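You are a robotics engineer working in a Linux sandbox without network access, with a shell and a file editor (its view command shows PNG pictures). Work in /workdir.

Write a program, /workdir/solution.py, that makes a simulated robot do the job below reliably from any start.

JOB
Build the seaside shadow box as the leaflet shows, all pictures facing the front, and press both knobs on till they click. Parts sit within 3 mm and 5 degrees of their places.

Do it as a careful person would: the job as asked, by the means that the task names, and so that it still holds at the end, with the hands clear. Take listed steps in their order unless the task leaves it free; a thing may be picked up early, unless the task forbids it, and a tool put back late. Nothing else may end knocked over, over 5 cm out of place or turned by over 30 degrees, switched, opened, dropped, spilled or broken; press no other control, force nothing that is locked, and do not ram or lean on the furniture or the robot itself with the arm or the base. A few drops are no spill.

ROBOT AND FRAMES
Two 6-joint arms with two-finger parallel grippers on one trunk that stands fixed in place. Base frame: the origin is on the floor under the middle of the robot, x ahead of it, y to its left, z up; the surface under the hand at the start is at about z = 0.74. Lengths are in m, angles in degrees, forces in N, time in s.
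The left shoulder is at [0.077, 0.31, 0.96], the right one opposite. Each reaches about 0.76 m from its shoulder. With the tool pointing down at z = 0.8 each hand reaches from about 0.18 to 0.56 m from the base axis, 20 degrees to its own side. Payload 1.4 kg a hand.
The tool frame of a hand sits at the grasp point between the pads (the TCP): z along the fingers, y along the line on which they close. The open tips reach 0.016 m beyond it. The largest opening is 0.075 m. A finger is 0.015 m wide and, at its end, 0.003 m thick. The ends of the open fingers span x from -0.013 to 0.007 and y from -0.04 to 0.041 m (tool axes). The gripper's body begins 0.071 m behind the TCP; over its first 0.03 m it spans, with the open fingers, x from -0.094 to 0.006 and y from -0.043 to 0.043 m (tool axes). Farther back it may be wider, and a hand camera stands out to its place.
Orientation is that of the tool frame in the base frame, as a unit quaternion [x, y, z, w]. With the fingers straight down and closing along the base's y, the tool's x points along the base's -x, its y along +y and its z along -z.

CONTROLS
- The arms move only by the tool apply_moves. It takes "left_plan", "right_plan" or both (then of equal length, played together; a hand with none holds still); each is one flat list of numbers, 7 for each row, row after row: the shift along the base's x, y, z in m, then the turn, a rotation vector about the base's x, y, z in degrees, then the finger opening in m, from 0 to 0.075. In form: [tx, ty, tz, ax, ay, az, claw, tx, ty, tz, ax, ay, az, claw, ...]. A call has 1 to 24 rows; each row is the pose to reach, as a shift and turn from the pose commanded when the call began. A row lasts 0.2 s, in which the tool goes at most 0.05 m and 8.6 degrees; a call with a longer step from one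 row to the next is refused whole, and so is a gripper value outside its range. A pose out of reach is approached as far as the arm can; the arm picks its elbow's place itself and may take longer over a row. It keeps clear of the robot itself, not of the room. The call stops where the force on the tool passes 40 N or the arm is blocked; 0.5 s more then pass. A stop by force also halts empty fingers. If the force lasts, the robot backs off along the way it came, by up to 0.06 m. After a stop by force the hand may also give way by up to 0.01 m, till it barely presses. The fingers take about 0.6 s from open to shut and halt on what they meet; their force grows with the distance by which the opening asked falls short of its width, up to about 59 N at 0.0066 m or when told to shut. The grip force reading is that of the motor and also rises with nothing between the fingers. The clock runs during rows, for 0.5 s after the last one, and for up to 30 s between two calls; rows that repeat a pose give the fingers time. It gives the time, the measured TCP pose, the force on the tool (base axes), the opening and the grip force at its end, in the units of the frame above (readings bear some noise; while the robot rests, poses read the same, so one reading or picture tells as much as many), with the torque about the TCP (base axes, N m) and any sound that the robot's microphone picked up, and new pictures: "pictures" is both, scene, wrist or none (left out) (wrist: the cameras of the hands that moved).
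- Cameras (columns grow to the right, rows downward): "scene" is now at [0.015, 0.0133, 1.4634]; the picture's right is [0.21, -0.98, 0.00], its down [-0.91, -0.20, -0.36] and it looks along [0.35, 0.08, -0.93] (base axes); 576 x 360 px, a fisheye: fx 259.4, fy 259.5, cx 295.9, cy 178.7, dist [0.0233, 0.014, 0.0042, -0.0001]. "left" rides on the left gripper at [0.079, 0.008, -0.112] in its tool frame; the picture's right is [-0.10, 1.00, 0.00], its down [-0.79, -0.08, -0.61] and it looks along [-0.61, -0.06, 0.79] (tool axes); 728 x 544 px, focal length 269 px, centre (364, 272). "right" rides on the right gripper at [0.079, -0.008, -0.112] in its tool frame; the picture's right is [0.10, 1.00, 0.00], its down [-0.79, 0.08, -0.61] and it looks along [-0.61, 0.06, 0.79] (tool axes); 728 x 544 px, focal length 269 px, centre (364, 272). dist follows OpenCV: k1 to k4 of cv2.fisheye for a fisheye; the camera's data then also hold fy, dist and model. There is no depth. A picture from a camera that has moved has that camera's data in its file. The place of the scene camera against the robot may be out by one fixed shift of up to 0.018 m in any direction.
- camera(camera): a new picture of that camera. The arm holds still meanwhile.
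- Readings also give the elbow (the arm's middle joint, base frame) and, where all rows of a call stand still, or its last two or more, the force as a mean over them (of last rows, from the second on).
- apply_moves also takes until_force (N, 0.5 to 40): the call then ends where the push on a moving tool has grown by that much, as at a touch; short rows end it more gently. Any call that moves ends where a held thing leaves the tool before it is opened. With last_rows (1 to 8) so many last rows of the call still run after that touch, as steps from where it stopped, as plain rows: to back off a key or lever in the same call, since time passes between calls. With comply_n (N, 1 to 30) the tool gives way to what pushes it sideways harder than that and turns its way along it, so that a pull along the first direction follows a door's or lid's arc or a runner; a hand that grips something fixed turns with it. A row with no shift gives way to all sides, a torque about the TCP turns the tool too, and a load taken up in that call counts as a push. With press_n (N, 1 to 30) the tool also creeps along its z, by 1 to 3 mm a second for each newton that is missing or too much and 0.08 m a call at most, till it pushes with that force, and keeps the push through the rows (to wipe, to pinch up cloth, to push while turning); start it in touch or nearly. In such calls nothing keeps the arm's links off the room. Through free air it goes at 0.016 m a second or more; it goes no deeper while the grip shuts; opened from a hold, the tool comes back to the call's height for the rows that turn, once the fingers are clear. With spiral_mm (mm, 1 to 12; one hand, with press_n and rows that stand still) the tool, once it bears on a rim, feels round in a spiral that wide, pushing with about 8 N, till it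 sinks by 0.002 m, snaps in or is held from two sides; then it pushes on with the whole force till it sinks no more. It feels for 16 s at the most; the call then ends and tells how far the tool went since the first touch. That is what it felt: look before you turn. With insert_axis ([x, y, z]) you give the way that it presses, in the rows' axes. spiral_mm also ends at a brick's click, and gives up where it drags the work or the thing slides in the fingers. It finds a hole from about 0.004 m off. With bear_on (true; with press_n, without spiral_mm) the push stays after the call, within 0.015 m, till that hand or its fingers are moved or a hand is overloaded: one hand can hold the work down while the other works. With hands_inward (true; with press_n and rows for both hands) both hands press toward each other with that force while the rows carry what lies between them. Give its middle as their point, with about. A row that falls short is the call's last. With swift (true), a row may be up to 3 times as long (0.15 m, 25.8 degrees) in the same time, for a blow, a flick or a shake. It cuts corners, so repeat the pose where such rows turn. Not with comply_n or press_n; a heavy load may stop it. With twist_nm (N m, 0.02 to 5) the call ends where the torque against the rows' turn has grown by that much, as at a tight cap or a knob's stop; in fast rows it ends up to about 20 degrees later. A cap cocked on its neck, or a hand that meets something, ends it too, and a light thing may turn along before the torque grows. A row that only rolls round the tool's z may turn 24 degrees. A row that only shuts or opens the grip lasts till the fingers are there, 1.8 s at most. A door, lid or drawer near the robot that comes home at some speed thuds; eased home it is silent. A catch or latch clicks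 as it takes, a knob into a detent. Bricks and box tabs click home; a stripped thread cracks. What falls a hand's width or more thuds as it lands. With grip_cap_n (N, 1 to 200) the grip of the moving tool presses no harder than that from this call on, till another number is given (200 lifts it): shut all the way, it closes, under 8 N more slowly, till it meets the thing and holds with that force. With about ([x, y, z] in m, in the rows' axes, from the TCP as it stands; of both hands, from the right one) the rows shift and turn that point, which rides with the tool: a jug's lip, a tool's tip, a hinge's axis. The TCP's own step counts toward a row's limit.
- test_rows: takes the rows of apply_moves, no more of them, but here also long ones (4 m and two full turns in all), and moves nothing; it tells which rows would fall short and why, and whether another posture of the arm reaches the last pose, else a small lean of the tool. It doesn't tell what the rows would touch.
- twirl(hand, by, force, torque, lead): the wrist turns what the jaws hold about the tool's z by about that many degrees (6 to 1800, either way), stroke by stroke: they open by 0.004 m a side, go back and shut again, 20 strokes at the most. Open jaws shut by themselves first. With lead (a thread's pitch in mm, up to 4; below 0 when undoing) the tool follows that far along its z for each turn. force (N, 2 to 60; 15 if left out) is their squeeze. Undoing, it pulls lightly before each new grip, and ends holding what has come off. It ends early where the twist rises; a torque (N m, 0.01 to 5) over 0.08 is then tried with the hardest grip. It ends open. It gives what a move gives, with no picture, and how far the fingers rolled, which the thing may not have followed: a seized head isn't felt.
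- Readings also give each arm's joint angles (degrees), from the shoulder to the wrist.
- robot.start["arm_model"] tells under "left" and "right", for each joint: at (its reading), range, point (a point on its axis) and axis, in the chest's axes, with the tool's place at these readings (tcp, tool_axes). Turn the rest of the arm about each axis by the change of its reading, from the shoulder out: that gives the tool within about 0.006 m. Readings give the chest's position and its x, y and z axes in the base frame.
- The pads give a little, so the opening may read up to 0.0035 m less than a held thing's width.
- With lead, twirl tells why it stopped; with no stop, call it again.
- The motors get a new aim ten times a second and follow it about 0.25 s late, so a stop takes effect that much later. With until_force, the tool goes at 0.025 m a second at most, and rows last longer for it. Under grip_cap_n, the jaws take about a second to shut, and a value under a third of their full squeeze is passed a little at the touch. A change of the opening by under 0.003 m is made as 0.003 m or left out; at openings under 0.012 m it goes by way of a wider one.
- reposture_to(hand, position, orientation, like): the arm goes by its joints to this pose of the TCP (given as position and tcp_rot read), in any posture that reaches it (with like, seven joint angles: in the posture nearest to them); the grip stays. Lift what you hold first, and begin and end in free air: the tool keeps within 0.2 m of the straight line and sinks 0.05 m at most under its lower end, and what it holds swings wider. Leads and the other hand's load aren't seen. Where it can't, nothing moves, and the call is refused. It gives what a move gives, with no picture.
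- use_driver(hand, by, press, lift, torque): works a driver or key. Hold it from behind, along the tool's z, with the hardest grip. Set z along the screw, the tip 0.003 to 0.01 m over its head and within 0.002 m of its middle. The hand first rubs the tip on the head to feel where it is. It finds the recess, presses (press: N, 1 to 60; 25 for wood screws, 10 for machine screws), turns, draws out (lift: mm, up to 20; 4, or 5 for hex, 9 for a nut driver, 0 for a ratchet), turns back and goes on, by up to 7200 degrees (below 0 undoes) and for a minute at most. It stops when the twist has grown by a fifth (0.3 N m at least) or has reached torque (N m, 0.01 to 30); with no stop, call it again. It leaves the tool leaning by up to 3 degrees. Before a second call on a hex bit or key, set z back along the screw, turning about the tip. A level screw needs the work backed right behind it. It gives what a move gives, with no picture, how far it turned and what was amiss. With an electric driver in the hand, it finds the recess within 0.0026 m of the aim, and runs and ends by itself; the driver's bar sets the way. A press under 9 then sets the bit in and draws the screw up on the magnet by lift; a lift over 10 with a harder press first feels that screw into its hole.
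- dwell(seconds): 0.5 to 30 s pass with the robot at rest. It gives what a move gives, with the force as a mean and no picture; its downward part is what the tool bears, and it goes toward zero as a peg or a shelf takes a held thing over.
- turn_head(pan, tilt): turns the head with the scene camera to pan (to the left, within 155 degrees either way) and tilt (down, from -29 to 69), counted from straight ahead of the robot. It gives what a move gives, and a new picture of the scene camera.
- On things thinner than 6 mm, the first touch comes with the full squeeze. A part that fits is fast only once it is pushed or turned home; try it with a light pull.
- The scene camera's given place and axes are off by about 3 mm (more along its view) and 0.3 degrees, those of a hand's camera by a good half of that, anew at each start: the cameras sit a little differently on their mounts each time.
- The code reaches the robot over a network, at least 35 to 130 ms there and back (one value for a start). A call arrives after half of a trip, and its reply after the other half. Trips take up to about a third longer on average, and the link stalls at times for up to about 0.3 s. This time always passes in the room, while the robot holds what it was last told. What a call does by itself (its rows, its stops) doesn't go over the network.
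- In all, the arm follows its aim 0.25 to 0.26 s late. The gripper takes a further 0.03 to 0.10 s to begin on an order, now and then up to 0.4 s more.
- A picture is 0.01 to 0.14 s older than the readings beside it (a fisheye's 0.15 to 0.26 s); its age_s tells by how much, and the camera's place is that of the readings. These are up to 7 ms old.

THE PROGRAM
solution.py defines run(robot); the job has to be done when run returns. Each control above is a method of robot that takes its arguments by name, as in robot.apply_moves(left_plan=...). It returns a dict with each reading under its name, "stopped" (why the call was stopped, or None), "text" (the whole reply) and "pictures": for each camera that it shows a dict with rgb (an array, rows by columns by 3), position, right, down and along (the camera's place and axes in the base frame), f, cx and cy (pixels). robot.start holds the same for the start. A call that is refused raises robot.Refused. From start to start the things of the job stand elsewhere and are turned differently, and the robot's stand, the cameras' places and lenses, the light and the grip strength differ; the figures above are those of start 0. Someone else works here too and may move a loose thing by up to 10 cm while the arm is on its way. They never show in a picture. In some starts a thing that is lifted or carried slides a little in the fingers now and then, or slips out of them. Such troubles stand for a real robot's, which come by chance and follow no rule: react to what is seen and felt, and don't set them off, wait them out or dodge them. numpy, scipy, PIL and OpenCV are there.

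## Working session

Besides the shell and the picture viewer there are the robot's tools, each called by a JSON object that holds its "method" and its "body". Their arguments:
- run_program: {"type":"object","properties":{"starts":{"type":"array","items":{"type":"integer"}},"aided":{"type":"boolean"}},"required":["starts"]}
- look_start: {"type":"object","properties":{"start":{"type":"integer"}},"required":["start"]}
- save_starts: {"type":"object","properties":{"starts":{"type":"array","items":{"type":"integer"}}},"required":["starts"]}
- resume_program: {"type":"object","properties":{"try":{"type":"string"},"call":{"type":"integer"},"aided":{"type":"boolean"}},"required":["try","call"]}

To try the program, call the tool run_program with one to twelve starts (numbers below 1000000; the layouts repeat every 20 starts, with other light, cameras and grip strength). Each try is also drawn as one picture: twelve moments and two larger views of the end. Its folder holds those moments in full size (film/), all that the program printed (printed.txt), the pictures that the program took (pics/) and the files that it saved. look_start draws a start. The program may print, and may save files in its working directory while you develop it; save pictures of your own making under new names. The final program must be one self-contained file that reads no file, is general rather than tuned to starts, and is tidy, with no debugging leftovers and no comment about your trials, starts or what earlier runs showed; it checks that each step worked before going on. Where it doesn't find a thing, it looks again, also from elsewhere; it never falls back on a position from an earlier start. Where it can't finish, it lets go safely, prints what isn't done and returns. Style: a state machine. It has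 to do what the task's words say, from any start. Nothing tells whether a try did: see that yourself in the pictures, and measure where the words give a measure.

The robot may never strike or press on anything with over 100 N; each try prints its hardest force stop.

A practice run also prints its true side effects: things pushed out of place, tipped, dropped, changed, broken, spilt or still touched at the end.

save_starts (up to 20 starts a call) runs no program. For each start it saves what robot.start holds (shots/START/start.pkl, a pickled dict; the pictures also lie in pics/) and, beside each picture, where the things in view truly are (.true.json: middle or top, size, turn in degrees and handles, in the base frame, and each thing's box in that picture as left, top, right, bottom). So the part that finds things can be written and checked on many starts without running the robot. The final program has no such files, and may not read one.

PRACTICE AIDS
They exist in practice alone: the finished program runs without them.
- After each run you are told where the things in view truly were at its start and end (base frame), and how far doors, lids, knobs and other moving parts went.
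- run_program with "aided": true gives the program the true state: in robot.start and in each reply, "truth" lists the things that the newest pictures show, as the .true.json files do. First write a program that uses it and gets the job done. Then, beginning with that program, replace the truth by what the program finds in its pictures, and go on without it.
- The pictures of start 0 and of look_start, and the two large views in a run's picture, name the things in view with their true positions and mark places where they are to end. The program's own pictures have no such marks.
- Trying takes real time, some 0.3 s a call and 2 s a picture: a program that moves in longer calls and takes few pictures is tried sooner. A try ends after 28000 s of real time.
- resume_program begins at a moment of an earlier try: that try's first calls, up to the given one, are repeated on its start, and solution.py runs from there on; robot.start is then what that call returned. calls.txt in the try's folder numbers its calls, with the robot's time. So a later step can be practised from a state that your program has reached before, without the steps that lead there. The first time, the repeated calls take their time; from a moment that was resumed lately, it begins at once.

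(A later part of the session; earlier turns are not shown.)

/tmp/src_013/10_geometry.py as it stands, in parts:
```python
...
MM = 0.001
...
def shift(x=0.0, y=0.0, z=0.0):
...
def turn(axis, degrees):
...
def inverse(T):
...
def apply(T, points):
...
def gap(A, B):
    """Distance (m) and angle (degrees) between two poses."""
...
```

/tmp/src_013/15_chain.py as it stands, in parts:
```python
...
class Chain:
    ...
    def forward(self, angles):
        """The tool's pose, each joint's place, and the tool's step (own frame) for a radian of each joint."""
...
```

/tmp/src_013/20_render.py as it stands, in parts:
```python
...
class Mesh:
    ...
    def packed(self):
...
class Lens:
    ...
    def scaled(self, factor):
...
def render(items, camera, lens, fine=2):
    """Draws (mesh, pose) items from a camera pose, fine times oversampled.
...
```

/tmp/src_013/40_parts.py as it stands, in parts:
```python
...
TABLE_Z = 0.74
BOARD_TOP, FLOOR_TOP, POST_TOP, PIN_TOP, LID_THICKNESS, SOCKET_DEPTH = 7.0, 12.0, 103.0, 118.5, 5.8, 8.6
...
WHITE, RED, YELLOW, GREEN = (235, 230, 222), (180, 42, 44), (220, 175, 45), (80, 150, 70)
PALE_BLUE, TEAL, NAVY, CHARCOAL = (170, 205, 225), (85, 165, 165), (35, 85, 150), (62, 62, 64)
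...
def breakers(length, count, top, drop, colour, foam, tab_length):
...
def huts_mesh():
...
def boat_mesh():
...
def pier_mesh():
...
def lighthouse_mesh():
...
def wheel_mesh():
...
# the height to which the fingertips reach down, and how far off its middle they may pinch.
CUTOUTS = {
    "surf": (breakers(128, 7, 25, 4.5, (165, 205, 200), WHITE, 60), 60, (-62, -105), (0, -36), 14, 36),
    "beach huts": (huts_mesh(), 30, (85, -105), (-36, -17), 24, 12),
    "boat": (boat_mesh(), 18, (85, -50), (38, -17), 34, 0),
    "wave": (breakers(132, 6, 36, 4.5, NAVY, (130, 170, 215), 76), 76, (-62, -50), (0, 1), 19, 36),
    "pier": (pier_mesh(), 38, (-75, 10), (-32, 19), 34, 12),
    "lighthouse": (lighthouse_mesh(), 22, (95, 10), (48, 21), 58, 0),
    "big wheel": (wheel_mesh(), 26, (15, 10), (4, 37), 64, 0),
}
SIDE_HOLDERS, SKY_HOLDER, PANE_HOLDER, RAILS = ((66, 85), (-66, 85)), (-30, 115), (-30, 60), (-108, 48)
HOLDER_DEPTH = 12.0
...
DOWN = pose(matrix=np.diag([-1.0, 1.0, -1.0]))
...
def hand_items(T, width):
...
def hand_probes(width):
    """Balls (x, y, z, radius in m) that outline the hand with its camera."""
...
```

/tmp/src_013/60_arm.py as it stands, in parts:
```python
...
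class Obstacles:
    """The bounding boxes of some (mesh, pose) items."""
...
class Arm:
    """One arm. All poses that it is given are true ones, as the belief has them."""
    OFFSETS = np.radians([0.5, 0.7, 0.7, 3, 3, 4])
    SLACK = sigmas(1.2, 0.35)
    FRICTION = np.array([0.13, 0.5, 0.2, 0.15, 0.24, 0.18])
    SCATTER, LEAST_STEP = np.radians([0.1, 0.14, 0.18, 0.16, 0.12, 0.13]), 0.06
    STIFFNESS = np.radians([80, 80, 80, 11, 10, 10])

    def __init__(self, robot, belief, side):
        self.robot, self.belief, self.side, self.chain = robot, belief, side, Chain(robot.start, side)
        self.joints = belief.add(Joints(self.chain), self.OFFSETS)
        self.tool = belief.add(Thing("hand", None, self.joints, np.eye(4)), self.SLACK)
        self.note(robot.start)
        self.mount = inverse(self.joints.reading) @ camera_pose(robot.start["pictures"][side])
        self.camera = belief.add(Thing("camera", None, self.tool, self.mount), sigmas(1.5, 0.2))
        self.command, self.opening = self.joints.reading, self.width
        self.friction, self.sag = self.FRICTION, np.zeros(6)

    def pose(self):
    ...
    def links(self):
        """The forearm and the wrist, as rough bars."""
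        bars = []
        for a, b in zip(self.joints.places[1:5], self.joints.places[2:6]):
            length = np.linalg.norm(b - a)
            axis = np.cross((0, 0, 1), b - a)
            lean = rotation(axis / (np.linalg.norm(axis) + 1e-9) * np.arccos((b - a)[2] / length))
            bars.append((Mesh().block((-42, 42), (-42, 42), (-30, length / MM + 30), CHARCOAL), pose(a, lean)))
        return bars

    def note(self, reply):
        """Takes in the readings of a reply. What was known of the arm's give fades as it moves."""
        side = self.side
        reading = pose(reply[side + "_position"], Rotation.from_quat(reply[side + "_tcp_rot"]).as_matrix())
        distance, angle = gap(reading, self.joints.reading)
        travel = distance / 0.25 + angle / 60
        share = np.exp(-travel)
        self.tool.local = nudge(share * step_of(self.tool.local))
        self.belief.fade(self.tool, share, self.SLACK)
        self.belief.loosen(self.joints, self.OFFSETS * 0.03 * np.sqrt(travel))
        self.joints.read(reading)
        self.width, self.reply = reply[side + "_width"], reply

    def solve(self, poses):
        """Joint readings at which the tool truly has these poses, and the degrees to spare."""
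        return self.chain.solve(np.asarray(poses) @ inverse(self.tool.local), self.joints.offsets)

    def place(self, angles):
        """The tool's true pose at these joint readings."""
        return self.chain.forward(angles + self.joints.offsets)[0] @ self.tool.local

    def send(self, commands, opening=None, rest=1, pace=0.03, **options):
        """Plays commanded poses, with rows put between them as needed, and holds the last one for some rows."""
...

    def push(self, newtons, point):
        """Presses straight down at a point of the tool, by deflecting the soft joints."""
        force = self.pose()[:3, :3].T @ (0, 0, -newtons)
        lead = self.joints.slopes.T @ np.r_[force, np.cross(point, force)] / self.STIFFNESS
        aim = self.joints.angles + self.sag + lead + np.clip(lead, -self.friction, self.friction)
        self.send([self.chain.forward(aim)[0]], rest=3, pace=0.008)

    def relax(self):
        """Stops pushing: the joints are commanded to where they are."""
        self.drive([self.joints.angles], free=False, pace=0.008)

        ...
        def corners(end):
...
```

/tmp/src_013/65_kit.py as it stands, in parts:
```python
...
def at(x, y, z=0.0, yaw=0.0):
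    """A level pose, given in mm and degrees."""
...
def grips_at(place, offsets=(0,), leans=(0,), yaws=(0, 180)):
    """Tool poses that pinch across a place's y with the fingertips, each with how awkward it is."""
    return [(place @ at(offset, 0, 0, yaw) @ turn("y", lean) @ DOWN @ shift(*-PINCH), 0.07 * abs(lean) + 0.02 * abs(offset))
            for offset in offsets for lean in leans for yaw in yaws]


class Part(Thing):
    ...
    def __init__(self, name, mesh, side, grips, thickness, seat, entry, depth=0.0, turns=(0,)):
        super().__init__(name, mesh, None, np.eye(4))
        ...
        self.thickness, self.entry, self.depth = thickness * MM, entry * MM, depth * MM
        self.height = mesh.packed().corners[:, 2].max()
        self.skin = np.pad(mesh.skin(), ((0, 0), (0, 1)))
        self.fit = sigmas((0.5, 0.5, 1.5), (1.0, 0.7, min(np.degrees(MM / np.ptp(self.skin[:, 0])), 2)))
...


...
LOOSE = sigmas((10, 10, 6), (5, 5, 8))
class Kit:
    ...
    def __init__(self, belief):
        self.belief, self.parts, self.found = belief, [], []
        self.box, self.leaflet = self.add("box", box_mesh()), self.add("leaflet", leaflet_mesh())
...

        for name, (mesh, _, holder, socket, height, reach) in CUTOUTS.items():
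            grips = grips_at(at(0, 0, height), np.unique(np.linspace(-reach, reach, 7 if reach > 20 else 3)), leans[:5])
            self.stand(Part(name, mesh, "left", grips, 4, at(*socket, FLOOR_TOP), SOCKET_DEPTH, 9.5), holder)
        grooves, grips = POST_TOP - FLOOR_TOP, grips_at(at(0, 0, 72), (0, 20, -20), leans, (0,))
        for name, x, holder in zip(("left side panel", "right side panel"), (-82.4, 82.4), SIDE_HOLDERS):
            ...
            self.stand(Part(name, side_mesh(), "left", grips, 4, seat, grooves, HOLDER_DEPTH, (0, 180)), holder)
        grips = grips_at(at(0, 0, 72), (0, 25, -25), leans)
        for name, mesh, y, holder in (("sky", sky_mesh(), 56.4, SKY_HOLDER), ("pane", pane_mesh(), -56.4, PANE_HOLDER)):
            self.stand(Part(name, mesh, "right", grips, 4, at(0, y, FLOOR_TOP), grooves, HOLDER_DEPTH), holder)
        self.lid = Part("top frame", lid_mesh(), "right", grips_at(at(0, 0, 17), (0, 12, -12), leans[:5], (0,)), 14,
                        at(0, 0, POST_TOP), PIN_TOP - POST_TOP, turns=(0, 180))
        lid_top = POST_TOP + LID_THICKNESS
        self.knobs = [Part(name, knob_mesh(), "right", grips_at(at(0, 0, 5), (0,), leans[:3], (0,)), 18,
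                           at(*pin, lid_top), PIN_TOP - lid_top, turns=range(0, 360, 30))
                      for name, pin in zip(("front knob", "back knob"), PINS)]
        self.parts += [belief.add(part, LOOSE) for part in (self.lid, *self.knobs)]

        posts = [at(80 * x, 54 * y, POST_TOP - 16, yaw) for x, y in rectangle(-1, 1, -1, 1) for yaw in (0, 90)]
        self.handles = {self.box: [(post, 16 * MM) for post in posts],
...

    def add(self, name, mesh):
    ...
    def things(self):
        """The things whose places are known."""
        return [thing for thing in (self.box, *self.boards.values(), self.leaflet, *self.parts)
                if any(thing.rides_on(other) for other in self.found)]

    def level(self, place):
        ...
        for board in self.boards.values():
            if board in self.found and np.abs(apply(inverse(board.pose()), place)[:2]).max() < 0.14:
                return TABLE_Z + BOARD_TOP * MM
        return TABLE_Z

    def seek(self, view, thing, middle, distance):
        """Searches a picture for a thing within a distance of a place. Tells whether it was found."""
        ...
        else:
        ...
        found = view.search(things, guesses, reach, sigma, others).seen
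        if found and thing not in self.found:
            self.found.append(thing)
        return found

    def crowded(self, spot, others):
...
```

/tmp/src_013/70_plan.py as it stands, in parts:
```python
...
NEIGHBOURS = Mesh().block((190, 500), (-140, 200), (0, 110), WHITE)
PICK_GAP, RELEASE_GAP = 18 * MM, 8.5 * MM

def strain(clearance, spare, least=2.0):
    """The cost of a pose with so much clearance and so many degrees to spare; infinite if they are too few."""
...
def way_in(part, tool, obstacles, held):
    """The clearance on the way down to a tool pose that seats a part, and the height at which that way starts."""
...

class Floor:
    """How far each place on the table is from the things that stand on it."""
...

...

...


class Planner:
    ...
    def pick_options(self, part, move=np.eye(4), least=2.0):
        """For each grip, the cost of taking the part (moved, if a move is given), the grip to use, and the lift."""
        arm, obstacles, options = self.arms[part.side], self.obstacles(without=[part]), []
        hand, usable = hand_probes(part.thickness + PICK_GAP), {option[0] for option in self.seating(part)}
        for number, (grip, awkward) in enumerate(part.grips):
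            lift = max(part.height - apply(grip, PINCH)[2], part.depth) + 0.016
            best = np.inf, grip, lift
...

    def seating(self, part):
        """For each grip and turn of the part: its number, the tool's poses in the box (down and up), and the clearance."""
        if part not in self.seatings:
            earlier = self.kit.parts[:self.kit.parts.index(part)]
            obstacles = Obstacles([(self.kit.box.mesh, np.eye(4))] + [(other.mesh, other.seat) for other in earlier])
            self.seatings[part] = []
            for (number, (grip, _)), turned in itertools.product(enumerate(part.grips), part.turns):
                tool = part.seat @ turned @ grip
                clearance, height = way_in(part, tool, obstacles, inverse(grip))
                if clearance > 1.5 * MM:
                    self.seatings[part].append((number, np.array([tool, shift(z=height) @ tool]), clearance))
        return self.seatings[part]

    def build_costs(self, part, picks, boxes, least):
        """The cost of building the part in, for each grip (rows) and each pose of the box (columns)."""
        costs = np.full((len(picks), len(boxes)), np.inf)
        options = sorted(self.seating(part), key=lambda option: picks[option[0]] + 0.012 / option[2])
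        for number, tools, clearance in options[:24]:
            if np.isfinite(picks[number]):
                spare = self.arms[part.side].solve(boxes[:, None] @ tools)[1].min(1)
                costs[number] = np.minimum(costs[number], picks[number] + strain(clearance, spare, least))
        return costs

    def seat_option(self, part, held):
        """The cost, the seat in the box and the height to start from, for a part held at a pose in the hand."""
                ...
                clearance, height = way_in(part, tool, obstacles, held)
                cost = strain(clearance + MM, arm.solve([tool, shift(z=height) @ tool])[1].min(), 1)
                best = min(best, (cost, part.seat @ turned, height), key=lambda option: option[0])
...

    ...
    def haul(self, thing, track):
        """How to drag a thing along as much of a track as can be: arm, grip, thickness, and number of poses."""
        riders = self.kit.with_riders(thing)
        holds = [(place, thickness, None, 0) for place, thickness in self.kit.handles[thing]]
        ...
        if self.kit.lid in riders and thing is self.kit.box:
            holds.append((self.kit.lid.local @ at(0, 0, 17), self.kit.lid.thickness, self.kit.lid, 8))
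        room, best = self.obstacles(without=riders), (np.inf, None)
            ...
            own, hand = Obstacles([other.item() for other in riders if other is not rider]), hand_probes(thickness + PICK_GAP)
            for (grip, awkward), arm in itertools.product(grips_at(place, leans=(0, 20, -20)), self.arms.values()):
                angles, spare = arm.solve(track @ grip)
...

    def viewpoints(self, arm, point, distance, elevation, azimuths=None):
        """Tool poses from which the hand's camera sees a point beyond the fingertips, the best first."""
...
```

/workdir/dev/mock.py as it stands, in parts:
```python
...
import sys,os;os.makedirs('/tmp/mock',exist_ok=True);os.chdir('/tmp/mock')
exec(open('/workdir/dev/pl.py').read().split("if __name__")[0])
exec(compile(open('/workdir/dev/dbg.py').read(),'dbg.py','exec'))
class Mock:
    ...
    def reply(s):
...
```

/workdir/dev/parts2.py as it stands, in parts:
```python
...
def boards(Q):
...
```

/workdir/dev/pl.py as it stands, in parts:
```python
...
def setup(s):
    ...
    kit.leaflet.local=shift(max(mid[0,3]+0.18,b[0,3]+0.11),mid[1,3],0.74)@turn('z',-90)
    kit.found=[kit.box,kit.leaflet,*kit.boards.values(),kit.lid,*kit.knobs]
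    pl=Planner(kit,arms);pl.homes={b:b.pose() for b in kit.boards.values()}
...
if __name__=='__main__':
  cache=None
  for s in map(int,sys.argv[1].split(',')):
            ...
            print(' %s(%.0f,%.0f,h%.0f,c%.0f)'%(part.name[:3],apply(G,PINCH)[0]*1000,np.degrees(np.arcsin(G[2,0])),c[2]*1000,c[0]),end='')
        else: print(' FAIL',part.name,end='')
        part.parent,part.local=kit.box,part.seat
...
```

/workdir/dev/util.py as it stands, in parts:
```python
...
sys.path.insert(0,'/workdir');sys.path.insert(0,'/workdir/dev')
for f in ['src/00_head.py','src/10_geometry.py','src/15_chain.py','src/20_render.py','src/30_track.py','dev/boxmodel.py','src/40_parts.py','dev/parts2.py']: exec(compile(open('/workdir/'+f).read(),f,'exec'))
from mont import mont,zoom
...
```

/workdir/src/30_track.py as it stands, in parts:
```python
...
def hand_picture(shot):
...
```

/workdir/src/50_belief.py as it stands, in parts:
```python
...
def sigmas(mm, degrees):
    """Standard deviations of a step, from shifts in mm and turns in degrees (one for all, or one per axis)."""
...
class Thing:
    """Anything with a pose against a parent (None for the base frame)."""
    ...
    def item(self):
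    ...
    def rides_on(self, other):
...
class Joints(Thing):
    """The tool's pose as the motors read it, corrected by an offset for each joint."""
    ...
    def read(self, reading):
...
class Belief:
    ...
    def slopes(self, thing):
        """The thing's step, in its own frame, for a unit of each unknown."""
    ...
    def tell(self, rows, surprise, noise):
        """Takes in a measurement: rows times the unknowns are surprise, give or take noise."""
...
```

```bash
cd /workdir && python3 - <<'E'
def sub(f,a,b,n=1):
    s=open(f).read(); assert s.count(a)>=1,(f,a); open(f,'w').write(s.replace(a,b) if n==0 else s.replace(a,b,n))
f='src/60_arm.py'
sub(f,'''    OFFSETS = np.radians([0.5, 0.7, 0.7, 3, 3, 4])''','''    OFFSETS = np.radians([0.5, 0.6, 0.6, 3, 2.5, 3.5])''')
sub(f,'''        self.joints = belief.add(Joints(self.chain), self.OFFSETS)
        self.tool = belief.add(Thing("hand", None, self.joints, np.eye(4)), self.SLACK)
        self.note(robot.start)
''','''        self.outward = 1 if side == "left" else -1
        self.shoulder = belief.add(Thing("shoulder", None, None, np.eye(4)), sigmas(25, 0.05))
        self.joints = belief.add(Joints(self.chain, self.shoulder), self.OFFSETS)
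        self.tool = belief.add(Thing("hand", None, self.joints, np.eye(4)), self.SLACK)
        # Whatever the joints' offsets, the position reads about right on the table ahead of the shoulder.
        self.joints.read(shift(0.38, 0.31 * self.outward, 0.8) @ DOWN)
        belief.tell(belief.slopes(self.joints)[:3], np.zeros(3), np.full(3, 2.5 * MM))
        self.clicks = 0
        self.note(robot.start)
''')
sub(f,'''        bars = []
        for a, b in zip(self.joints.places[1:5], self.joints.places[2:6]):''','''        bars, places = [], apply(self.shoulder.local, self.joints.places)
        for a, b in zip(places[1:5], places[2:6]):''')
sub(f,'''    def note(self, reply):''','''    def balls(self, angles):
        """Balls (x, y, z, radius) that outline the arm from the elbow on, at these joint readings."""
        places = apply(self.shoulder.local, self.chain.forward(angles + self.joints.offsets)[1])
        spine, hand = np.vstack([np.linspace(places[2], places[3], 7), places[4:]]), hand_probes(self.opening)[::3]
        return np.vstack([np.c_[spine, np.full(len(spine), 0.05)], np.c_[apply(self.place(angles), hand[:, :3]), hand[:, 3]]])

    def holds(self, thickness):
        return self.opening == 0 and thickness - 3.6 * MM < self.width < thickness + 1.5 * MM

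    def note(self, reply):''')
sub(f,'''        self.width, self.reply = reply[side + "_width"], reply
''','''        self.width = reply[side + "_width"]
        self.clicks += any(sound in reply["text"] for sound in ("snap", "click"))
''')
sub(f,'''        return self.chain.solve(np.asarray(poses) @ inverse(self.tool.local), self.joints.offsets)''',
'''        return self.chain.solve(inverse(self.shoulder.local) @ poses @ inverse(self.tool.local), self.joints.offsets)''')
sub(f,'''        return self.chain.forward(angles + self.joints.offsets)[0] @ self.tool.local''','''        return self.shoulder.local @ self.chain.forward(angles + self.joints.offsets)[0] @ self.tool.local''')
s=open(f).read();i=s.index('    def push(');j=s.index('    def relax(')
s=s[:i]+'''    def push(self, goal, point, newtons, sway=0.0):
        """Presses a point of the tool straight down, by deflecting the soft joints from where they would be at a goal.

        With sway, a level force meanwhile winds outward to that many newtons, which works a caught part loose.
        """
        turns = np.linspace(0, 2, 15)[:15 * (sway > 0)]
        winding = sway * (0.4 + 0.3 * turns) * np.exp(2j * np.pi * turns)
        angles, commands = self.solve(goal)[0], []
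        for level in (0, 0, *winding, 0):
            force = self.pose()[:3, :3].T @ (level.real, level.imag, -newtons)
            lead = self.joints.slopes.T @ np.r_[force, np.cross(point, force)] / self.STIFFNESS
            commands.append(self.chain.forward(angles + self.sag + lead + np.clip(lead, -self.friction, self.friction))[0])
        self.send(commands, rest=2, pace=0.015 if sway else 0.008)

'''+s[j:]
open(f,'w').write(s)

f='src/40_parts.py'
s=open(f).read();i=s.index('CUTOUTS = {');j=s.index('SIDE_HOLDERS,')
s=s[:i]+'''CUTOUTS = {
    "surf": (breakers(128, 7, 25, 4.5, (165, 205, 200), WHITE, 60), 60, (-62, -105), (0, -36), 12.5, 18),
    "beach huts": (huts_mesh(), 30, (85, -105), (-36, -17), 22, 0),
    "boat": (boat_mesh(), 18, (85, -50), (38, -17), 32, 0),
    "wave": (breakers(132, 6, 36, 4.5, NAVY, (130, 170, 215), 76), 76, (-62, -50), (0, 1), 15, 11),
    "pier": (pier_mesh(), 38, (-75, 10), (-32, 19), 26, 10),
    "lighthouse": (lighthouse_mesh(), 22, (95, 10), (48, 21), 54, 0),
    "big wheel": (wheel_mesh(), 26, (15, 10), (4, 37), 60, 0),
}
'''+s[j:]
open(f,'w').write(s)

f='src/65_kit.py'
sub(f,'0.07 * abs(lean) + 0.02 * abs(offset))','0.09 * abs(lean) + 0.1 * abs(offset))')
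sub(f,'np.unique(np.linspace(-reach, reach, 7 if reach > 20 else 3)), leans[:5])','np.unique((-reach, 0, reach)), leans[:5])')
sub(f,'grips_at(at(0, 0, 72), (0, 20, -20), leans, (0,))','grips_at(at(0, 0, 66), (0, 15, -15), leans, (0,))')
sub(f,'grips_at(at(0, 0, 72), (0, 25, -25), leans)','grips_at(at(0, 0, 67), (0, 15, -15), leans)')
sub(f,'grips_at(at(0, 0, 17), (0, 12, -12), leans[:5], (0,))','grips_at(at(0, 0, 11), (0, 12, -12), leans[:5], (0,))')
sub(f,'grips_at(at(0, 0, 5), (0,), leans[:3], (0,))','grips_at(at(0, 0, 3.5), (0,), leans[:3], (0,))')
sub(f,'''        self.height = mesh.packed().corners[:, 2].max()
''','''        self.height, self.sole = mesh.packed().corners[:, 2].max(), mesh.corners[mesh.corners[:, 2] < 0.1 * MM]
''')
sub(f,'self.belief, self.parts, self.found = belief, [], []','self.belief, self.parts = belief, []')
sub(f,'''        self.parts += [belief.add(part, LOOSE) for part in (self.lid, *self.knobs)]
''','''        self.parts += [belief.add(part, LOOSE) for part in (self.lid, *self.knobs)]
        self.unknown = [*self.boards.values(), self.box, self.leaflet, self.lid, *self.knobs]
''')
sub(f,'if any(thing.rides_on(other) for other in self.found)]','if not any(thing.rides_on(other) for other in self.unknown)]')
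sub(f,'''            if board in self.found and np.abs(apply(inverse(board.pose()), place)[:2]).max() < 0.14:
                return TABLE_Z + BOARD_TOP * MM
        return TABLE_Z
''','''            if self.lies_on(board, place):
                return TABLE_Z + BOARD_TOP * MM
        return TABLE_Z

    def lies_on(self, board, place):
        return board not in self.unknown and np.abs(apply(inverse(board.pose()), place)[:2]).max() < 0.14

    def loose(self):
        """The parts that lie about by themselves."""
        return [part for part in self.parts if part.parent is None]
''')
sub(f,'''        if found and thing not in self.found:
            self.found.append(thing)
        return found
''','''        if found and thing in self.unknown:
            self.unknown.remove(thing)
        return found

    def seek_unknown(self, view):
        """Searches a picture for the things whose places are unknown: the boards first, the rest from where they lie."""
        left, right = self.boards.values()
        for board, y in ((left, 0.25), (right, -0.33)):
            if board in self.unknown:
                self.seek(view, board, np.array([0.41, y, TABLE_Z]), 0.2)
        if left not in self.unknown and right not in self.unknown:
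            middle, tray = (left.pose()[:3, 3] + right.pose()[:3, 3]) / 2, right.pose()[:3, 3]
            places = {self.box: (middle, 0.2), self.leaflet: (middle + (0.2, 0, 0), 0.17), self.lid: (tray, 0.2)}
            for thing, (place, distance) in {**places, **dict.fromkeys(self.knobs, (tray, 0.3))}.items():
                if thing in self.unknown:
                    self.seek(view, thing, place, distance)
''')

f='src/70_plan.py'
sub(f,'''class Floor:''','''def apart(first, second):
    """The least gap between two sets of balls."""
    return (np.linalg.norm(first[:, None, :3] - second[:, :3], axis=2) - first[:, 3:] - second[:, 3]).min()


def camera_ring():
    """Poses all round the origin from which a hand's camera sees it clear of the fingers, and how awkward each is."""
    inward = pose(matrix=np.array([[0, 0, -1], [-1, 0, 0], [0, 1, 0.0]]))
    places = [turn("z", azimuth) @ turn("y", -elevation) @ shift(x=distance) @ inward for azimuth in range(0, 360, 15)
              for elevation in (25, 35, 45, 55, 65, 77) for distance in (0.22, 0.27, 0.32, 0.39)]
    aims = list(itertools.product((0, 30, -30, 60, -60), (0, 27, -27)))
    turned = [turn("z", roll) @ turn("y", pan) @ turn("x", -13 if pan else -19) for roll, pan in aims]
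    return (np.array(places)[:, None] @ turned).reshape(-1, 4, 4), np.tile(np.abs(aims) @ (1 / 150, 1 / 60), len(places))


RING, RING_COSTS = camera_ring()


class Floor:''')
s=open(f).read();i=s.index('    def viewpoints(')
s=s[:i]+'''    def viewpoints(self, arm, point, costs, company):
        """Tool poses, the best first, from which a hand's camera sees a point and its arm keeps off some balls.

        costs tells how much each place of the camera's ring is disliked.
        """
        tools = shift(*point) @ RING @ inverse(arm.camera.local)
        angles, spare = arm.solve(tools)
        costs = np.where(spare > 6, costs + RING_COSTS + 4 / np.maximum(spare, 6), np.inf)
        obstacles, hand, used = self.obstacles(), hand_probes(arm.opening), set()
        for k in np.argsort(costs)[:np.isfinite(costs).sum()]:
            place = tuple(RING[k, :3, 3].round(3))
            if place not in used and obstacles.clearance(tools[k], hand) > 0.035:
                if apart(arm.balls(angles[k]), company) > 0.06:
                    used.add(place)
                    yield tools[k]

    def overlooks(self, arm, thing):
        """Tool poses from which a hand's camera looks down on a thing."""
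        distances = np.linalg.norm(RING[:, :3, 3], axis=1)
        costs = np.abs(distances - 0.32) / 0.05 + np.abs(RING[:, 2, 3] / distances - 0.9) / 0.12
        other = next(other for other in self.arms.values() if other is not arm)
        return self.viewpoints(arm, thing.pose()[:3, 3] + (0, 0, 0.03), costs, other.balls(other.joints.angles))

    def lookouts(self, arm, holder, part, seated):
        """Tool poses, the best first, from which a free hand's camera sees the face of a plate in the other hand.

        It is to be seen where it is, and also with the holder's tool at the pose that seats it.
        """
        tools = holder.pose(), seated
        company = np.vstack([holder.balls(angles) for angles in holder.solve(tools)[0]])
        scenery = [thing.item() for thing in self.kit.things() if thing is not part] + holder.links()
        point = np.mean([apply(tool @ part.local, (0, 0, part.height / 2)) for tool in tools], 0)
        places = RING[:, :3, 3]
        facing = -places @ part.pose()[:3, 1] / (places ** 2).sum(1)
        costs = -2 * np.maximum(facing, -0.8 * facing) - 4 * np.minimum(arm.outward * places[:, 1], 0.05)

        def merit(tool):
            camera, areas = tool @ arm.camera.local, []
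            for held in tools:
                items = [(part.mesh, held @ part.local), *hand_items(held, holder.width), *hand_items(tool, arm.width)]
                areas.append((render(items + scenery, camera, arm.lens.scaled(0.4), 1)[1] == 0).sum())
            return (areas[0] + 0.5 * areas[1]) * (1 if (camera[:3, 3] - point) @ part.pose()[:3, 1] < 0 else 0.7)

        found = [(merit(tool), tool) for tool in itertools.islice(self.viewpoints(arm, point, costs, company), 8)]
        if apart(arm.balls(arm.joints.angles), company) > 0.05:
            found.append((1.4 * merit(arm.pose()), arm.pose()))
        return [tool for merit, tool in sorted(found, key=lambda pair: -pair[0]) if merit > 0]


'''
open(f,'w').write(s)
sub('src/60_arm.py','''        self.camera = belief.add(''','''        self.lens = hand_picture(robot.start["pictures"][side]).lens
        self.camera = belief.add(''')
sub(f,'''        arm, obstacles, options = self.arms[part.side], self.obstacles(without=[part]), []
''','''        arm, obstacles, options = self.arms[part.side], self.obstacles(without=[part]), []
        if part.parent is arm.tool:
            return [(0.0, inverse(part.local), 0.0)]
''')
s=open(f).read();i=s.index('    def seating(');j=s.index('    def build_costs(')
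s=s[:i]+'''    def seating(self, part):
        """For each grip and turn of the part: its number, the tool's poses in the box (down and up), and the clearance.

        A part in the hand has just the one grip, which may brush what is round it.
        """
        held = part.parent is self.arms[part.side].tool
        if held or part not in self.seatings:
            earlier = self.kit.parts[:self.kit.parts.index(part)]
            obstacles = Obstacles([(self.kit.box.mesh, np.eye(4))] + [(other.mesh, other.seat) for other in earlier])
            grips, options = [inverse(part.local)] if held else [grip for grip, _ in part.grips], []
            for (number, grip), turned in itertools.product(enumerate(grips), part.turns):
                tool = part.seat @ turned @ grip
                clearance, height = way_in(part, tool, obstacles, inverse(grip))
                if clearance + BRUSH * held > 1.5 * MM:
                    options.append((number, np.array([tool, shift(z=height) @ tool]), clearance + BRUSH * held))
            if held:
                return options
            self.seatings[part] = options
        return self.seatings[part]

'''+s[j:]
open(f,'w').write(s)
sub(f,'PICK_GAP, RELEASE_GAP = 18 * MM, 8.5 * MM','PICK_GAP, RELEASE_GAP, BRUSH = 18 * MM, 8.5 * MM, 3 * MM')
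sub(f,'def seat_option(self, part, held):','def seat_option(self, part, held, brush=0.0):')
sub(f,'cost = strain(clearance + MM, arm','cost = strain(clearance + brush, arm')
sub(f,'''        """How to drag a thing along as much of a track as can be: arm, grip, thickness, and number of poses."""''','''        """How to drag a thing along as much of a track as can be: arm, grip, thickness, and number of poses."""
        free = [arm for arm in self.arms.values() if arm.opening > 0]''')
sub(f,'leans=(0, 20, -20)), self.arms.values()):','leans=(0, 20, -20)), free):')
sub(f,'self.kit.lid.local @ at(0, 0, 17)','self.kit.lid.local @ at(0, 0, 15)')
sub('dev/pl.py',"kit.found=[kit.box,kit.leaflet,*kit.boards.values(),kit.lid,*kit.knobs]","kit.unknown=[]")
sub('dev/pl.py',"""        else: print(' FAIL',part.name,end='')""","""            if part.thickness<0.005 and LOOK:
                a=arms[part.side];o=[x for x in arms.values() if x is not a][0];keep=a.joints.reading;part.parent,part.local=a.tool,inverse(G);a.width,a.opening=0.003,0
                seated=kit.box.pose()@c[1]@G;hv=max([z for z in np.arange(c[2],0.1325-c[1][2,3],0.005) if a.solve(shift(z=z)@seated)[1]>4],default=c[2])
                a.joints.read(shift(z=hv)@seated);t1=time.time();L=pl.lookouts(o,a,part,seated)
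                if L:
                    moved=gap(L[0],o.pose())[0]>1e-4;o.joints.read(L[0]);v=o.camera.pose()[:3,3]-apply(part.pose(),(0,0,part.height/2));d=np.linalg.norm(v)
                    print('{%s f%.2f d%.2f n%d}'%('M' if moved else '',-v@part.pose()[:3,1]/d,d,len(L)),end='')
                else: print('{NOLOOK}',end='')
                a.joints.read(keep);a.width=a.opening=0.022
        else: print(' FAIL',part.name,end='')""")
sub('dev/pl.py',"  cache=None","  LOOK=len(sys.argv)>2")
E
(python3 dev/pl.py 0,1,2,3,4,5,6,7,8,9 L > /tmp/p1.txt 2>&1 & python3 dev/pl.py 10,11,12,13,14,15,16,17,18,19 L > /tmp/p2.txt 2>&1; wait); cat /tmp/p1.txt /tmp/p2.txt
```

```text
== 0 (0.36,-0.12,119)  sur(0,-15,h93,c5){M f-0.89 d0.24 n8} [box r t16 n37 room32]->(0.36,-0.06,45) bea(0,0,h30,c2){M f0.93 d0.30 n8} boa(0,0,h30,c3){M f0.69 d0.25 n9} wav(0,-15,h37,c4){ f0.79 d0.24 n9} pie(0,0,h30,c3){ f0.88 d0.24 n9} lig(0,0,h30,c2){ f0.75 d0.28 n9} big(0,0,h51,c2){ f0.84 d0.27 n9} lef(0,-30,h126,c1){M f0.89 d0.24 n9} rig(0,-15,h126,c2){M f-0.89 d0.24 n9} sky(0,-15,h126,c3){M f-0.96 d0.20 n8} pan(0,-15,h126,c1){M f-0.92 d0.24 n9} top(0,0,h30,c2) fro(0,0,h24,c4) bac(0,0,h24,c5) 9s
== 1 (0.53,-0.14,-23)  [box r t16 n37 room28]->(0.44,-0.06,0) sur(0,-30,h93,c4){M f0.93 d0.30 n8} bea(0,-15,h30,c3){ f0.95 d0.31 n9} boa(0,-30,h30,c2){M f0.93 d0.25 n9} wav(-11,-15,h44,c7){ f0.95 d0.27 n9} pie(0,-15,h30,c3){ f0.99 d0.28 n9} lig(0,-30,h30,c1){ f0.96 d0.29 n9} big(0,-15,h51,c2){ f0.98 d0.30 n9} pull20 [cut l t11 n37 room28]->(0.47,0.17,-92) lef(-15,-30,h126,c2){M f0.89 d0.24 n9} [box r t16 n22 room28] [box r t16 n37 room36]->(0.44,-0.12,90) rig(0,-30,h126,c2){M f0.91 d0.29 n9} sky(15,30,h126,c8){M f-0.91 d0.19 n8} pan(0,15,h126,c3){ f-0.96 d0.30 n9} top(0,0,h30,c2) fro(0,0,h24,c4) bac(0,0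,h24,c4) 9s
== 2 (0.38,-0.08,-69)  sur(0,-15,h93,c3){M f0.79 d0.28 n8} bea(0,0,h30,c3){ f0.77 d0.31 n9} boa(0,-30,h30,c2){M f0.91 d0.24 n9} wav(-11,-15,h44,c7){ f0.91 d0.26 n9} pie(0,-15,h37,c3){ f0.92 d0.28 n9} lig(0,-30,h30,c1){ f0.95 d0.27 n9} big(0,-30,h51,c1){ f0.95 d0.29 n9} lef(0,0,h126,c3){M f-0.97 d0.30 n9} [box r t16 n37 room24]->(0.32,-0.10,-165) rig(0,-15,h126,c2){M f0.45 d0.29 n8} sky(0,0,h126,c4){M f0.86 d0.20 n8} pan(0,0,h126,c2){M f0.86 d0.20 n8} top(0,0,h30,c1) fro(0,0,h24,c4) bac(0,0,h24,c4) 10s
== 3 (0.44,-0.12,-64)  sur(0,-30,h93,c4){M f0.90 d0.24 n9} bea(0,-15,h30,c4){ f0.85 d0.28 n9} boa(0,-30,h30,c6){M f0.92 d0.26 n9} [box r t16 n37 room20]->(0.36,-0.08,15) wav(0,0,h44,c7){M f0.90 d0.29 n9} pie(0,0,h37,c3){ f0.92 d0.30 n9} lig(0,-15,h30,c2){M f0.94 d0.25 n8} big(0,-15,h51,c1){ f0.97 d0.26 n9} lef(0,-15,h126,c2){M f0.70 d0.28 n9} rig(0,-30,h126,c2){M f0.89 d0.24 n9} sky(0,-15,h126,c3){M f-0.96 d0.20 n8} pan(0,-15,h126,c1){M f-0.92 d0.24 n9} top(0,0,h30,c1) fro(0,0,h24,c4) bac(0,0,h24,c5) 9s
== 4 (0.46,0.09,-83)  sur(-18,0,h93,c3){M f0.89 d0.29 n8} bea(0,0,h30,c2){ f0.90 d0.31 n9} boa(0,-15,h30,c2){ f0.94 d0.30 n9} wav(-11,-15,h44,c7){M f0.97 d0.25 n9} pie(0,0,h37,c3){ f0.96 d0.27 n9} lig(0,-15,h30,c2){ f0.97 d0.27 n9} big(0,-15,h51,c2){ f0.98 d0.28 n9} lef(0,-15,h126,c2){M f0.92 d0.24 n9} rig(0,-30,h126,c2){M f-0.90 d0.30 n8} [box l t16 n37 room25]->(0.36,0.08,-90) sky(0,-30,h126,c5){M f0.92 d0.24 n8} pan(0,-15,h126,c2){M f0.49 d0.25 n8} top(0,-15,h30,c1) fro(0,15,h24,c7) bac(0,0,h24,c4) 10s
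== 5 (0.42,-0.07,174)  sur(0,-15,h93,c4){M f-0.89 d0.29 n8} [box r t16 n37 room32]->(0.36,-0.04,-135) bea(0,0,h30,c2){M f-0.84 d0.30 n8} boa(0,0,h30,c3){M f-0.68 d0.30 n8} wav(0,0,h51,c6){M f0.84 d0.25 n9} pie(0,0,h37,c3){M f-0.84 d0.30 n8} lig(0,0,h30,c2){ f-0.92 d0.27 n9} big(0,0,h51,c3){M f0.62 d0.25 n8} lef(0,-15,h126,c2){M f0.89 d0.24 n9} rig(0,-15,h126,c2){M f-0.88 d0.29 n8} sky(0,-15,h126,c3){M f0.86 d0.20 n8} pan(0,-15,h126,c1){M f0.86 d0.20 n8} top(0,0,h30,c2) fro(0,0,h24,c5) bac(0,0,h24,c4) 10s
== 6 (0.51,-0.17,33)  [box r t16 n37 room28]->(0.42,-0.12,-90) sur(0,-30,h93,c4){M f0.65 d0.24 n8} bea(0,-15,h30,c3){ f0.62 d0.28 n9} boa(0,-30,h30,c3){M f0.89 d0.25 n8} [box r t16 n37 room26]->(0.44,-0.10,-180) wav(-11,-30,h44,c5){M f-0.84 d0.25 n9} [box r t16 n35 room28] [box r t16 n37 room36]->(0.44,-0.10,0) pie(0,-15,h37,c4){ f0.90 d0.26 n9} lig(0,-30,h30,c3){M f0.83 d0.26 n9} big(0,-30,h51,c1){ f0.96 d0.24 n9} [box r t16 n37 room36]->(0.46,-0.14,-30) lef(0,30,h126,c6){M f0.82 d0.19 n9} [box r t16 n37 room28]->(0.42,-0.16,90) rig(0,-45,h126,c1){M f0.89 d0.24 n8} sky(15,30,h126,c8){M f-0.91 d0.19 n8} pan(0,15,h126,c2){ f-0.96 d0.30 n9} top(0,0,h30,c1) fro(0,0,h24,c4) bac(0,0,h24,c4) 10s
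== 7 (0.39,-0.06,139)  sur(0,-15,h93,c3){M f-0.92 d0.25 n8} [box r t16 n37 room20]->(0.32,-0.04,45) bea(0,0,h30,c2){M f0.93 d0.30 n8} boa(0,0,h30,c3){M f0.69 d0.25 n9} wav(0,-15,h37,c4){M f0.93 d0.30 n8} pie(0,0,h37,c3){ f0.97 d0.31 n9} lig(0,0,h30,c2){M f0.85 d0.25 n9} big(0,0,h51,c1){ f0.92 d0.25 n9} lef(0,-15,h126,c2){M f0.81 d0.28 n8} rig(0,-15,h126,c2){M f-0.89 d0.24 n9} sky(0,-15,h126,c3){M f-0.98 d0.25 n8} pan(0,-15,h126,c1){M f-0.92 d0.24 n9} top(-12,0,h30,c1) fro(0,0,h24,c4) bac(0,0,h24,c4) 9s
== 8 (0.47,0.07,-93)  sur(-18,0,h93,c3){M f0.86 d0.29 n8} bea(0,0,h30,c2){ f0.86 d0.31 n9} boa(0,-15,h30,c2){ f0.92 d0.29 n9} wav(0,0,h65,c8){ f0.90 d0.32 n9} pie(0,0,h30,c3){ f0.87 d0.35 n9} lig(0,-30,h30,c1){M f0.97 d0.25 n9} big(0,0,h51,c3){ f0.91 d0.29 n9} lef(0,-15,h126,c2){M f0.92 d0.24 n9} rig(0,-30,h126,c1){M f-0.87 d0.25 n8} [box l t16 n37 room20]->(0.36,0.04,-90) sky(0,-30,h126,c4){M f0.92 d0.24 n8} pan(0,-15,h126,c1){M f0.80 d0.24 n8} top(0,-15,h30,c1) fro(0,0,h24,c6) bac(0,0,h24,c4) 9s
== 9 (0.46,-0.01,-132)  sur(0,-15,h93,c4){M f0.72 d0.30 n8} bea(0,0,h30,c2){ f0.70 d0.34 n9} boa(0,0,h30,c2){M f0.67 d0.24 n9} wav(0,-15,h37,c5){ f0.62 d0.30 n9} [box r t16 n37 room32]->(0.38,-0.02,-105) pie(0,0,h37,c3){M f0.68 d0.30 n8} lig(0,-15,h30,c2){M f0.77 d0.30 n8} big(0,-15,h51,c2){ f0.75 d0.32 n9} lef(0,-15,h126,c2){M f0.92 d0.24 n9} rig(0,-30,h126,c1){M f-0.98 d0.25 n8} sky(0,-15,h126,c4){M f0.92 d0.24 n8} pan(0,-15,h126,c1){M f0.92 d0.24 n8} top(0,0,h30,c2) fro(0,0,h24,c5) bac(0,0,h24,c4) 10s
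== 10 (0.47,-0.10,57)  [box r t16 n37 room28]->(0.42,-0.04,0) sur(0,-30,h93,c4){M f0.98 d0.25 n8} bea(0,-15,h30,c2){ f0.98 d0.27 n9} boa(0,-30,h30,c2){ f0.98 d0.27 n9} wav(-11,-15,h44,c7){ f0.99 d0.29 n9} pie(0,0,h37,c3){ f0.98 d0.31 n9} lig(0,-30,h30,c1){ f0.98 d0.31 n9} big(0,-15,h51,c1){ f1.00 d0.32 n9} lef(0,-30,h126,c1){M f0.80 d0.24 n9} [box r t16 n37 room28]->(0.42,-0.08,90) rig(0,-30,h126,c2){M f0.91 d0.29 n9} sky(0,-45,h126,c4){M f-0.96 d0.20 n8} pan(0,15,h126,c3){ f-0.98 d0.31 n9} top(0,0,h30,c2) fro(0,0,h24,c4) bac(0,0,h24,c4) 9s
== 11 (0.48,-0.04,-143)  sur(-18,0,h93,c5){M f-0.59 d0.30 n8} [box r t16 n37 room32]->(0.40,-0.04,-120) bea(0,-15,h30,c2){M f0.64 d0.29 n9} boa(0,-15,h30,c2){M f-0.68 d0.30 n8} wav(0,0,h65,c6){M f0.80 d0.24 n9} pie(0,0,h37,c4){ f0.75 d0.28 n9} lig(0,15,h30,c2){M f0.80 d0.19 n9} big(0,15,h51,c3){ f0.70 d0.25 n9} lef(0,-15,h126,c2){M f0.89 d0.24 n9} rig(0,-30,h126,c1){M f0.98 d0.25 n8} sky(0,-15,h126,c4){M f0.86 d0.20 n8} pan(0,-15,h126,c1){M f0.96 d0.20 n8} top(0,0,h30,c2) fro(0,0,h24,c5) bac(0,0,h24,c4) 9s
== 12 (0.50,-0.00,-161)  sur(0,-15,h93,c4){M f-0.81 d0.25 n8} [box r t16 n37 room12]->(0.38,-0.02,-120) bea(0,0,h30,c2){ f-0.62 d0.23 n9} boa(0,0,h30,c3){M f-0.68 d0.37 n8} wav(0,0,h65,c6){M f0.71 d0.23 n9} pie(0,0,h37,c3){M f0.68 d0.30 n8} lig(0,0,h30,c2){M f0.78 d0.24 n9} big(0,0,h51,c2){ f0.72 d0.29 n9} lef(0,-15,h126,c2){M f0.89 d0.24 n9} rig(0,-30,h126,c1){M f-0.98 d0.25 n8} sky(0,-15,h126,c4){M f0.86 d0.20 n8} pan(0,-15,h126,c1){M f0.96 d0.20 n8} top(0,0,h30,c2) fro(0,0,h24,c5) bac(0,0,h24,c4) 10s
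== 13 (0.45,0.07,-158)  sur(0,-15,h93,c3){M f-0.84 d0.29 n8} bea(0,-15,h30,c2){ f-0.79 d0.28 n9} boa(0,0,h30,c2){M f-0.85 d0.24 n8} wav(0,-15,h51,c4){ f-0.75 d0.25 n9} pie(0,-15,h37,c3){ f-0.68 d0.25 n9} lig(0,0,h30,c2){M f-0.90 d0.25 n8} big(0,-15,h51,c2){ f-0.82 d0.26 n9} lef(0,-30,h126,c2){M f0.91 d0.25 n9} rig(0,-15,h126,c2){M f-0.92 d0.24 n8} sky(0,-30,h126,c4){M f0.91 d0.20 n8} pan(0,-45,h126,c1){M f0.93 d0.19 n8} top(0,-30,h30,c1) [box l t14 n31 room24] [box l t14 n37 room28]->(0.34,0.04,-90) fro(0,0,h24,c5) bac(0,0,h24,c4) 9s
== 14 (0.46,-0.13,50)  [box r t16 n37 room24]->(0.38,-0.06,60) sur(0,-30,h93,c5){M f0.84 d0.30 n8} bea(0,0,h30,c3){ f0.89 d0.30 n9} boa(0,-15,h30,c3){ f0.79 d0.34 n9} wav(0,-15,h65,c4){ f0.87 d0.33 n9} pie(0,0,h37,c4){ f0.92 d0.33 n9} lig(0,0,h30,c2){M f0.84 d0.30 n9} big(0,0,h51,c2){M f0.48 d0.30 n8} lef(0,-30,h126,c1){M f0.98 d0.25 n8} rig(0,-15,h126,c2){M f0.89 d0.24 n9} sky(0,-15,h126,c3){M f-0.96 d0.20 n8} pan(0,-15,h126,c1){M f-0.92 d0.24 n9} top(0,0,h30,c2) fro(0,0,h24,c4) bac(0,0,h24,c4) 10s
== 15 (0.51,-0.03,-19)  sur(0,-30,h93,c4){M f0.90 d0.24 n8} bea(0,-15,h30,c3){ f0.87 d0.27 n9} boa(0,-30,h30,c4){M f0.92 d0.26 n9} [box r t16 n37 room20]->(0.40,0.00,90) wav(0,-15,h37,c4){M f-0.87 d0.29 n8} pie(0,-15,h30,c3){ f-0.90 d0.26 n9} lig(0,0,h30,c1){ f-0.84 d0.28 n9} big(0,0,h51,c2){M f-0.87 d0.29 n8} lef(0,-30,h126,c2){M f0.98 d0.25 n8} rig(0,-15,h126,c2){M f-0.92 d0.24 n9} pull50 [pan r t8 n37 room32]->(0.44,-0.33,-90) sky(0,-15,h126,c4){M f-0.89 d0.24 n8} pan(0,-30,h126,c1){M f-0.89 d0.24 n9} top(0,0,h30,c4) fro(0,0,h24,c4) bac(0,0,h24,c5) 10s
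== 16 (0.49,-0.03,-92)  sur(-18,-15,h93,c5){M f0.97 d0.25 n8} bea(0,-15,h30,c3){ f0.95 d0.28 n9} boa(0,-30,h30,c3){ f0.96 d0.27 n9} [box r t16 n37 room24]->(0.38,-0.02,-120) wav(0,0,h65,c6){M f0.71 d0.23 n8} pie(0,0,h37,c3){M f0.68 d0.30 n8} lig(0,0,h30,c2){M f0.78 d0.25 n9} big(0,0,h51,c2){ f0.73 d0.29 n9} lef(0,-15,h126,c2){M f0.89 d0.24 n9} rig(0,-30,h126,c1){M f-0.98 d0.25 n8} sky(0,-15,h126,c4){M f0.86 d0.20 n8} pan(0,-15,h126,c1){M f0.96 d0.20 n8} top(0,0,h30,c2) fro(0,0,h24,c5) bac(0,0,h24,c4) 10s
== 17 (0.46,-0.07,-120)  sur(18,-30,h93,c5){M f0.69 d0.25 n8} bea(0,-15,h30,c7){ f0.61 d0.31 n9} boa(0,-30,h30,c6){M f0.80 d0.26 n9} [box r t16 n37 room22]->(0.38,-0.06,-120) wav(0,0,h65,c6){ f0.76 d0.21 n9} pie(0,0,h37,c4){M f0.47 d0.31 n8} lig(0,0,h30,c3){M f0.67 d0.21 n8} big(0,15,h51,c3){ f0.64 d0.25 n9} lef(0,-15,h126,c2){M f0.89 d0.24 n9} rig(0,-30,h126,c1){M f-0.98 d0.25 n8} sky(0,-15,h126,c3){M f0.92 d0.24 n8} pan(0,-15,h126,c1){M f0.96 d0.20 n8} top(0,0,h30,c2) fro(0,0,h24,c4) bac(0,0,h24,c4) 10s
== 18 (0.37,-0.02,-5)  sur(0,-15,h93,c3){M f0.88 d0.25 n8} bea(0,0,h30,c2){ f0.95 d0.25 n9} boa(0,-15,h30,c2){ f0.86 d0.28 n9} wav(-11,-15,h51,c7){ f0.91 d0.28 n9} pie(0,0,h37,c3){ f0.96 d0.29 n9} lig(0,-15,h30,c2){ f0.88 d0.32 n9} big(0,-15,h51,c1){ f0.94 d0.31 n9} lef(0,-15,h126,c2){M f0.79 d0.30 n9} rig(0,-45,h126,c2){M f-0.93 d0.20 n9} sky(0,-15,h126,c5){M f-0.98 d0.25 n8} pan(0,-15,h126,c1){M f-0.92 d0.24 n9} top(0,0,h30,c2) fro(0,0,h24,c4) bac(0,-15,h24,c8) 9s
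== 19 (0.58,0.06,-89)  [box l t16 n37 room30]->(0.44,0.04,-120) sur(0,-15,h93,c3){M f0.64 d0.29 n8} bea(0,0,h30,c2){ f0.64 d0.32 n9} boa(0,0,h30,c2){ f0.75 d0.27 n9} wav(0,-15,h65,c4){ f0.71 d0.31 n9} pie(0,0,h37,c3){ f0.70 d0.34 n9} lig(0,0,h30,c2){M f0.77 d0.25 n9} big(0,0,h51,c3){ f0.71 d0.29 n9} pull30 [cut l t11 n37 room40]->(0.47,0.33,-90) lef(0,-15,h126,c2){M f0.89 d0.24 n9} rig(0,-30,h126,c1){M f-0.98 d0.25 n8} [box l t16 n37 room26]->(0.48,0.02,150) sky(-15,15,h126,c4){M f0.69 d0.25 n8} [box l t16 n37 room24]->(0.40,0.04,-90) pan(0,-15,h126,c2){M f0.89 d0.24 n9} top(0,-15,h30,c1) fro(0,0,h24,c6) bac(0,0,h24,c5) 10s
```

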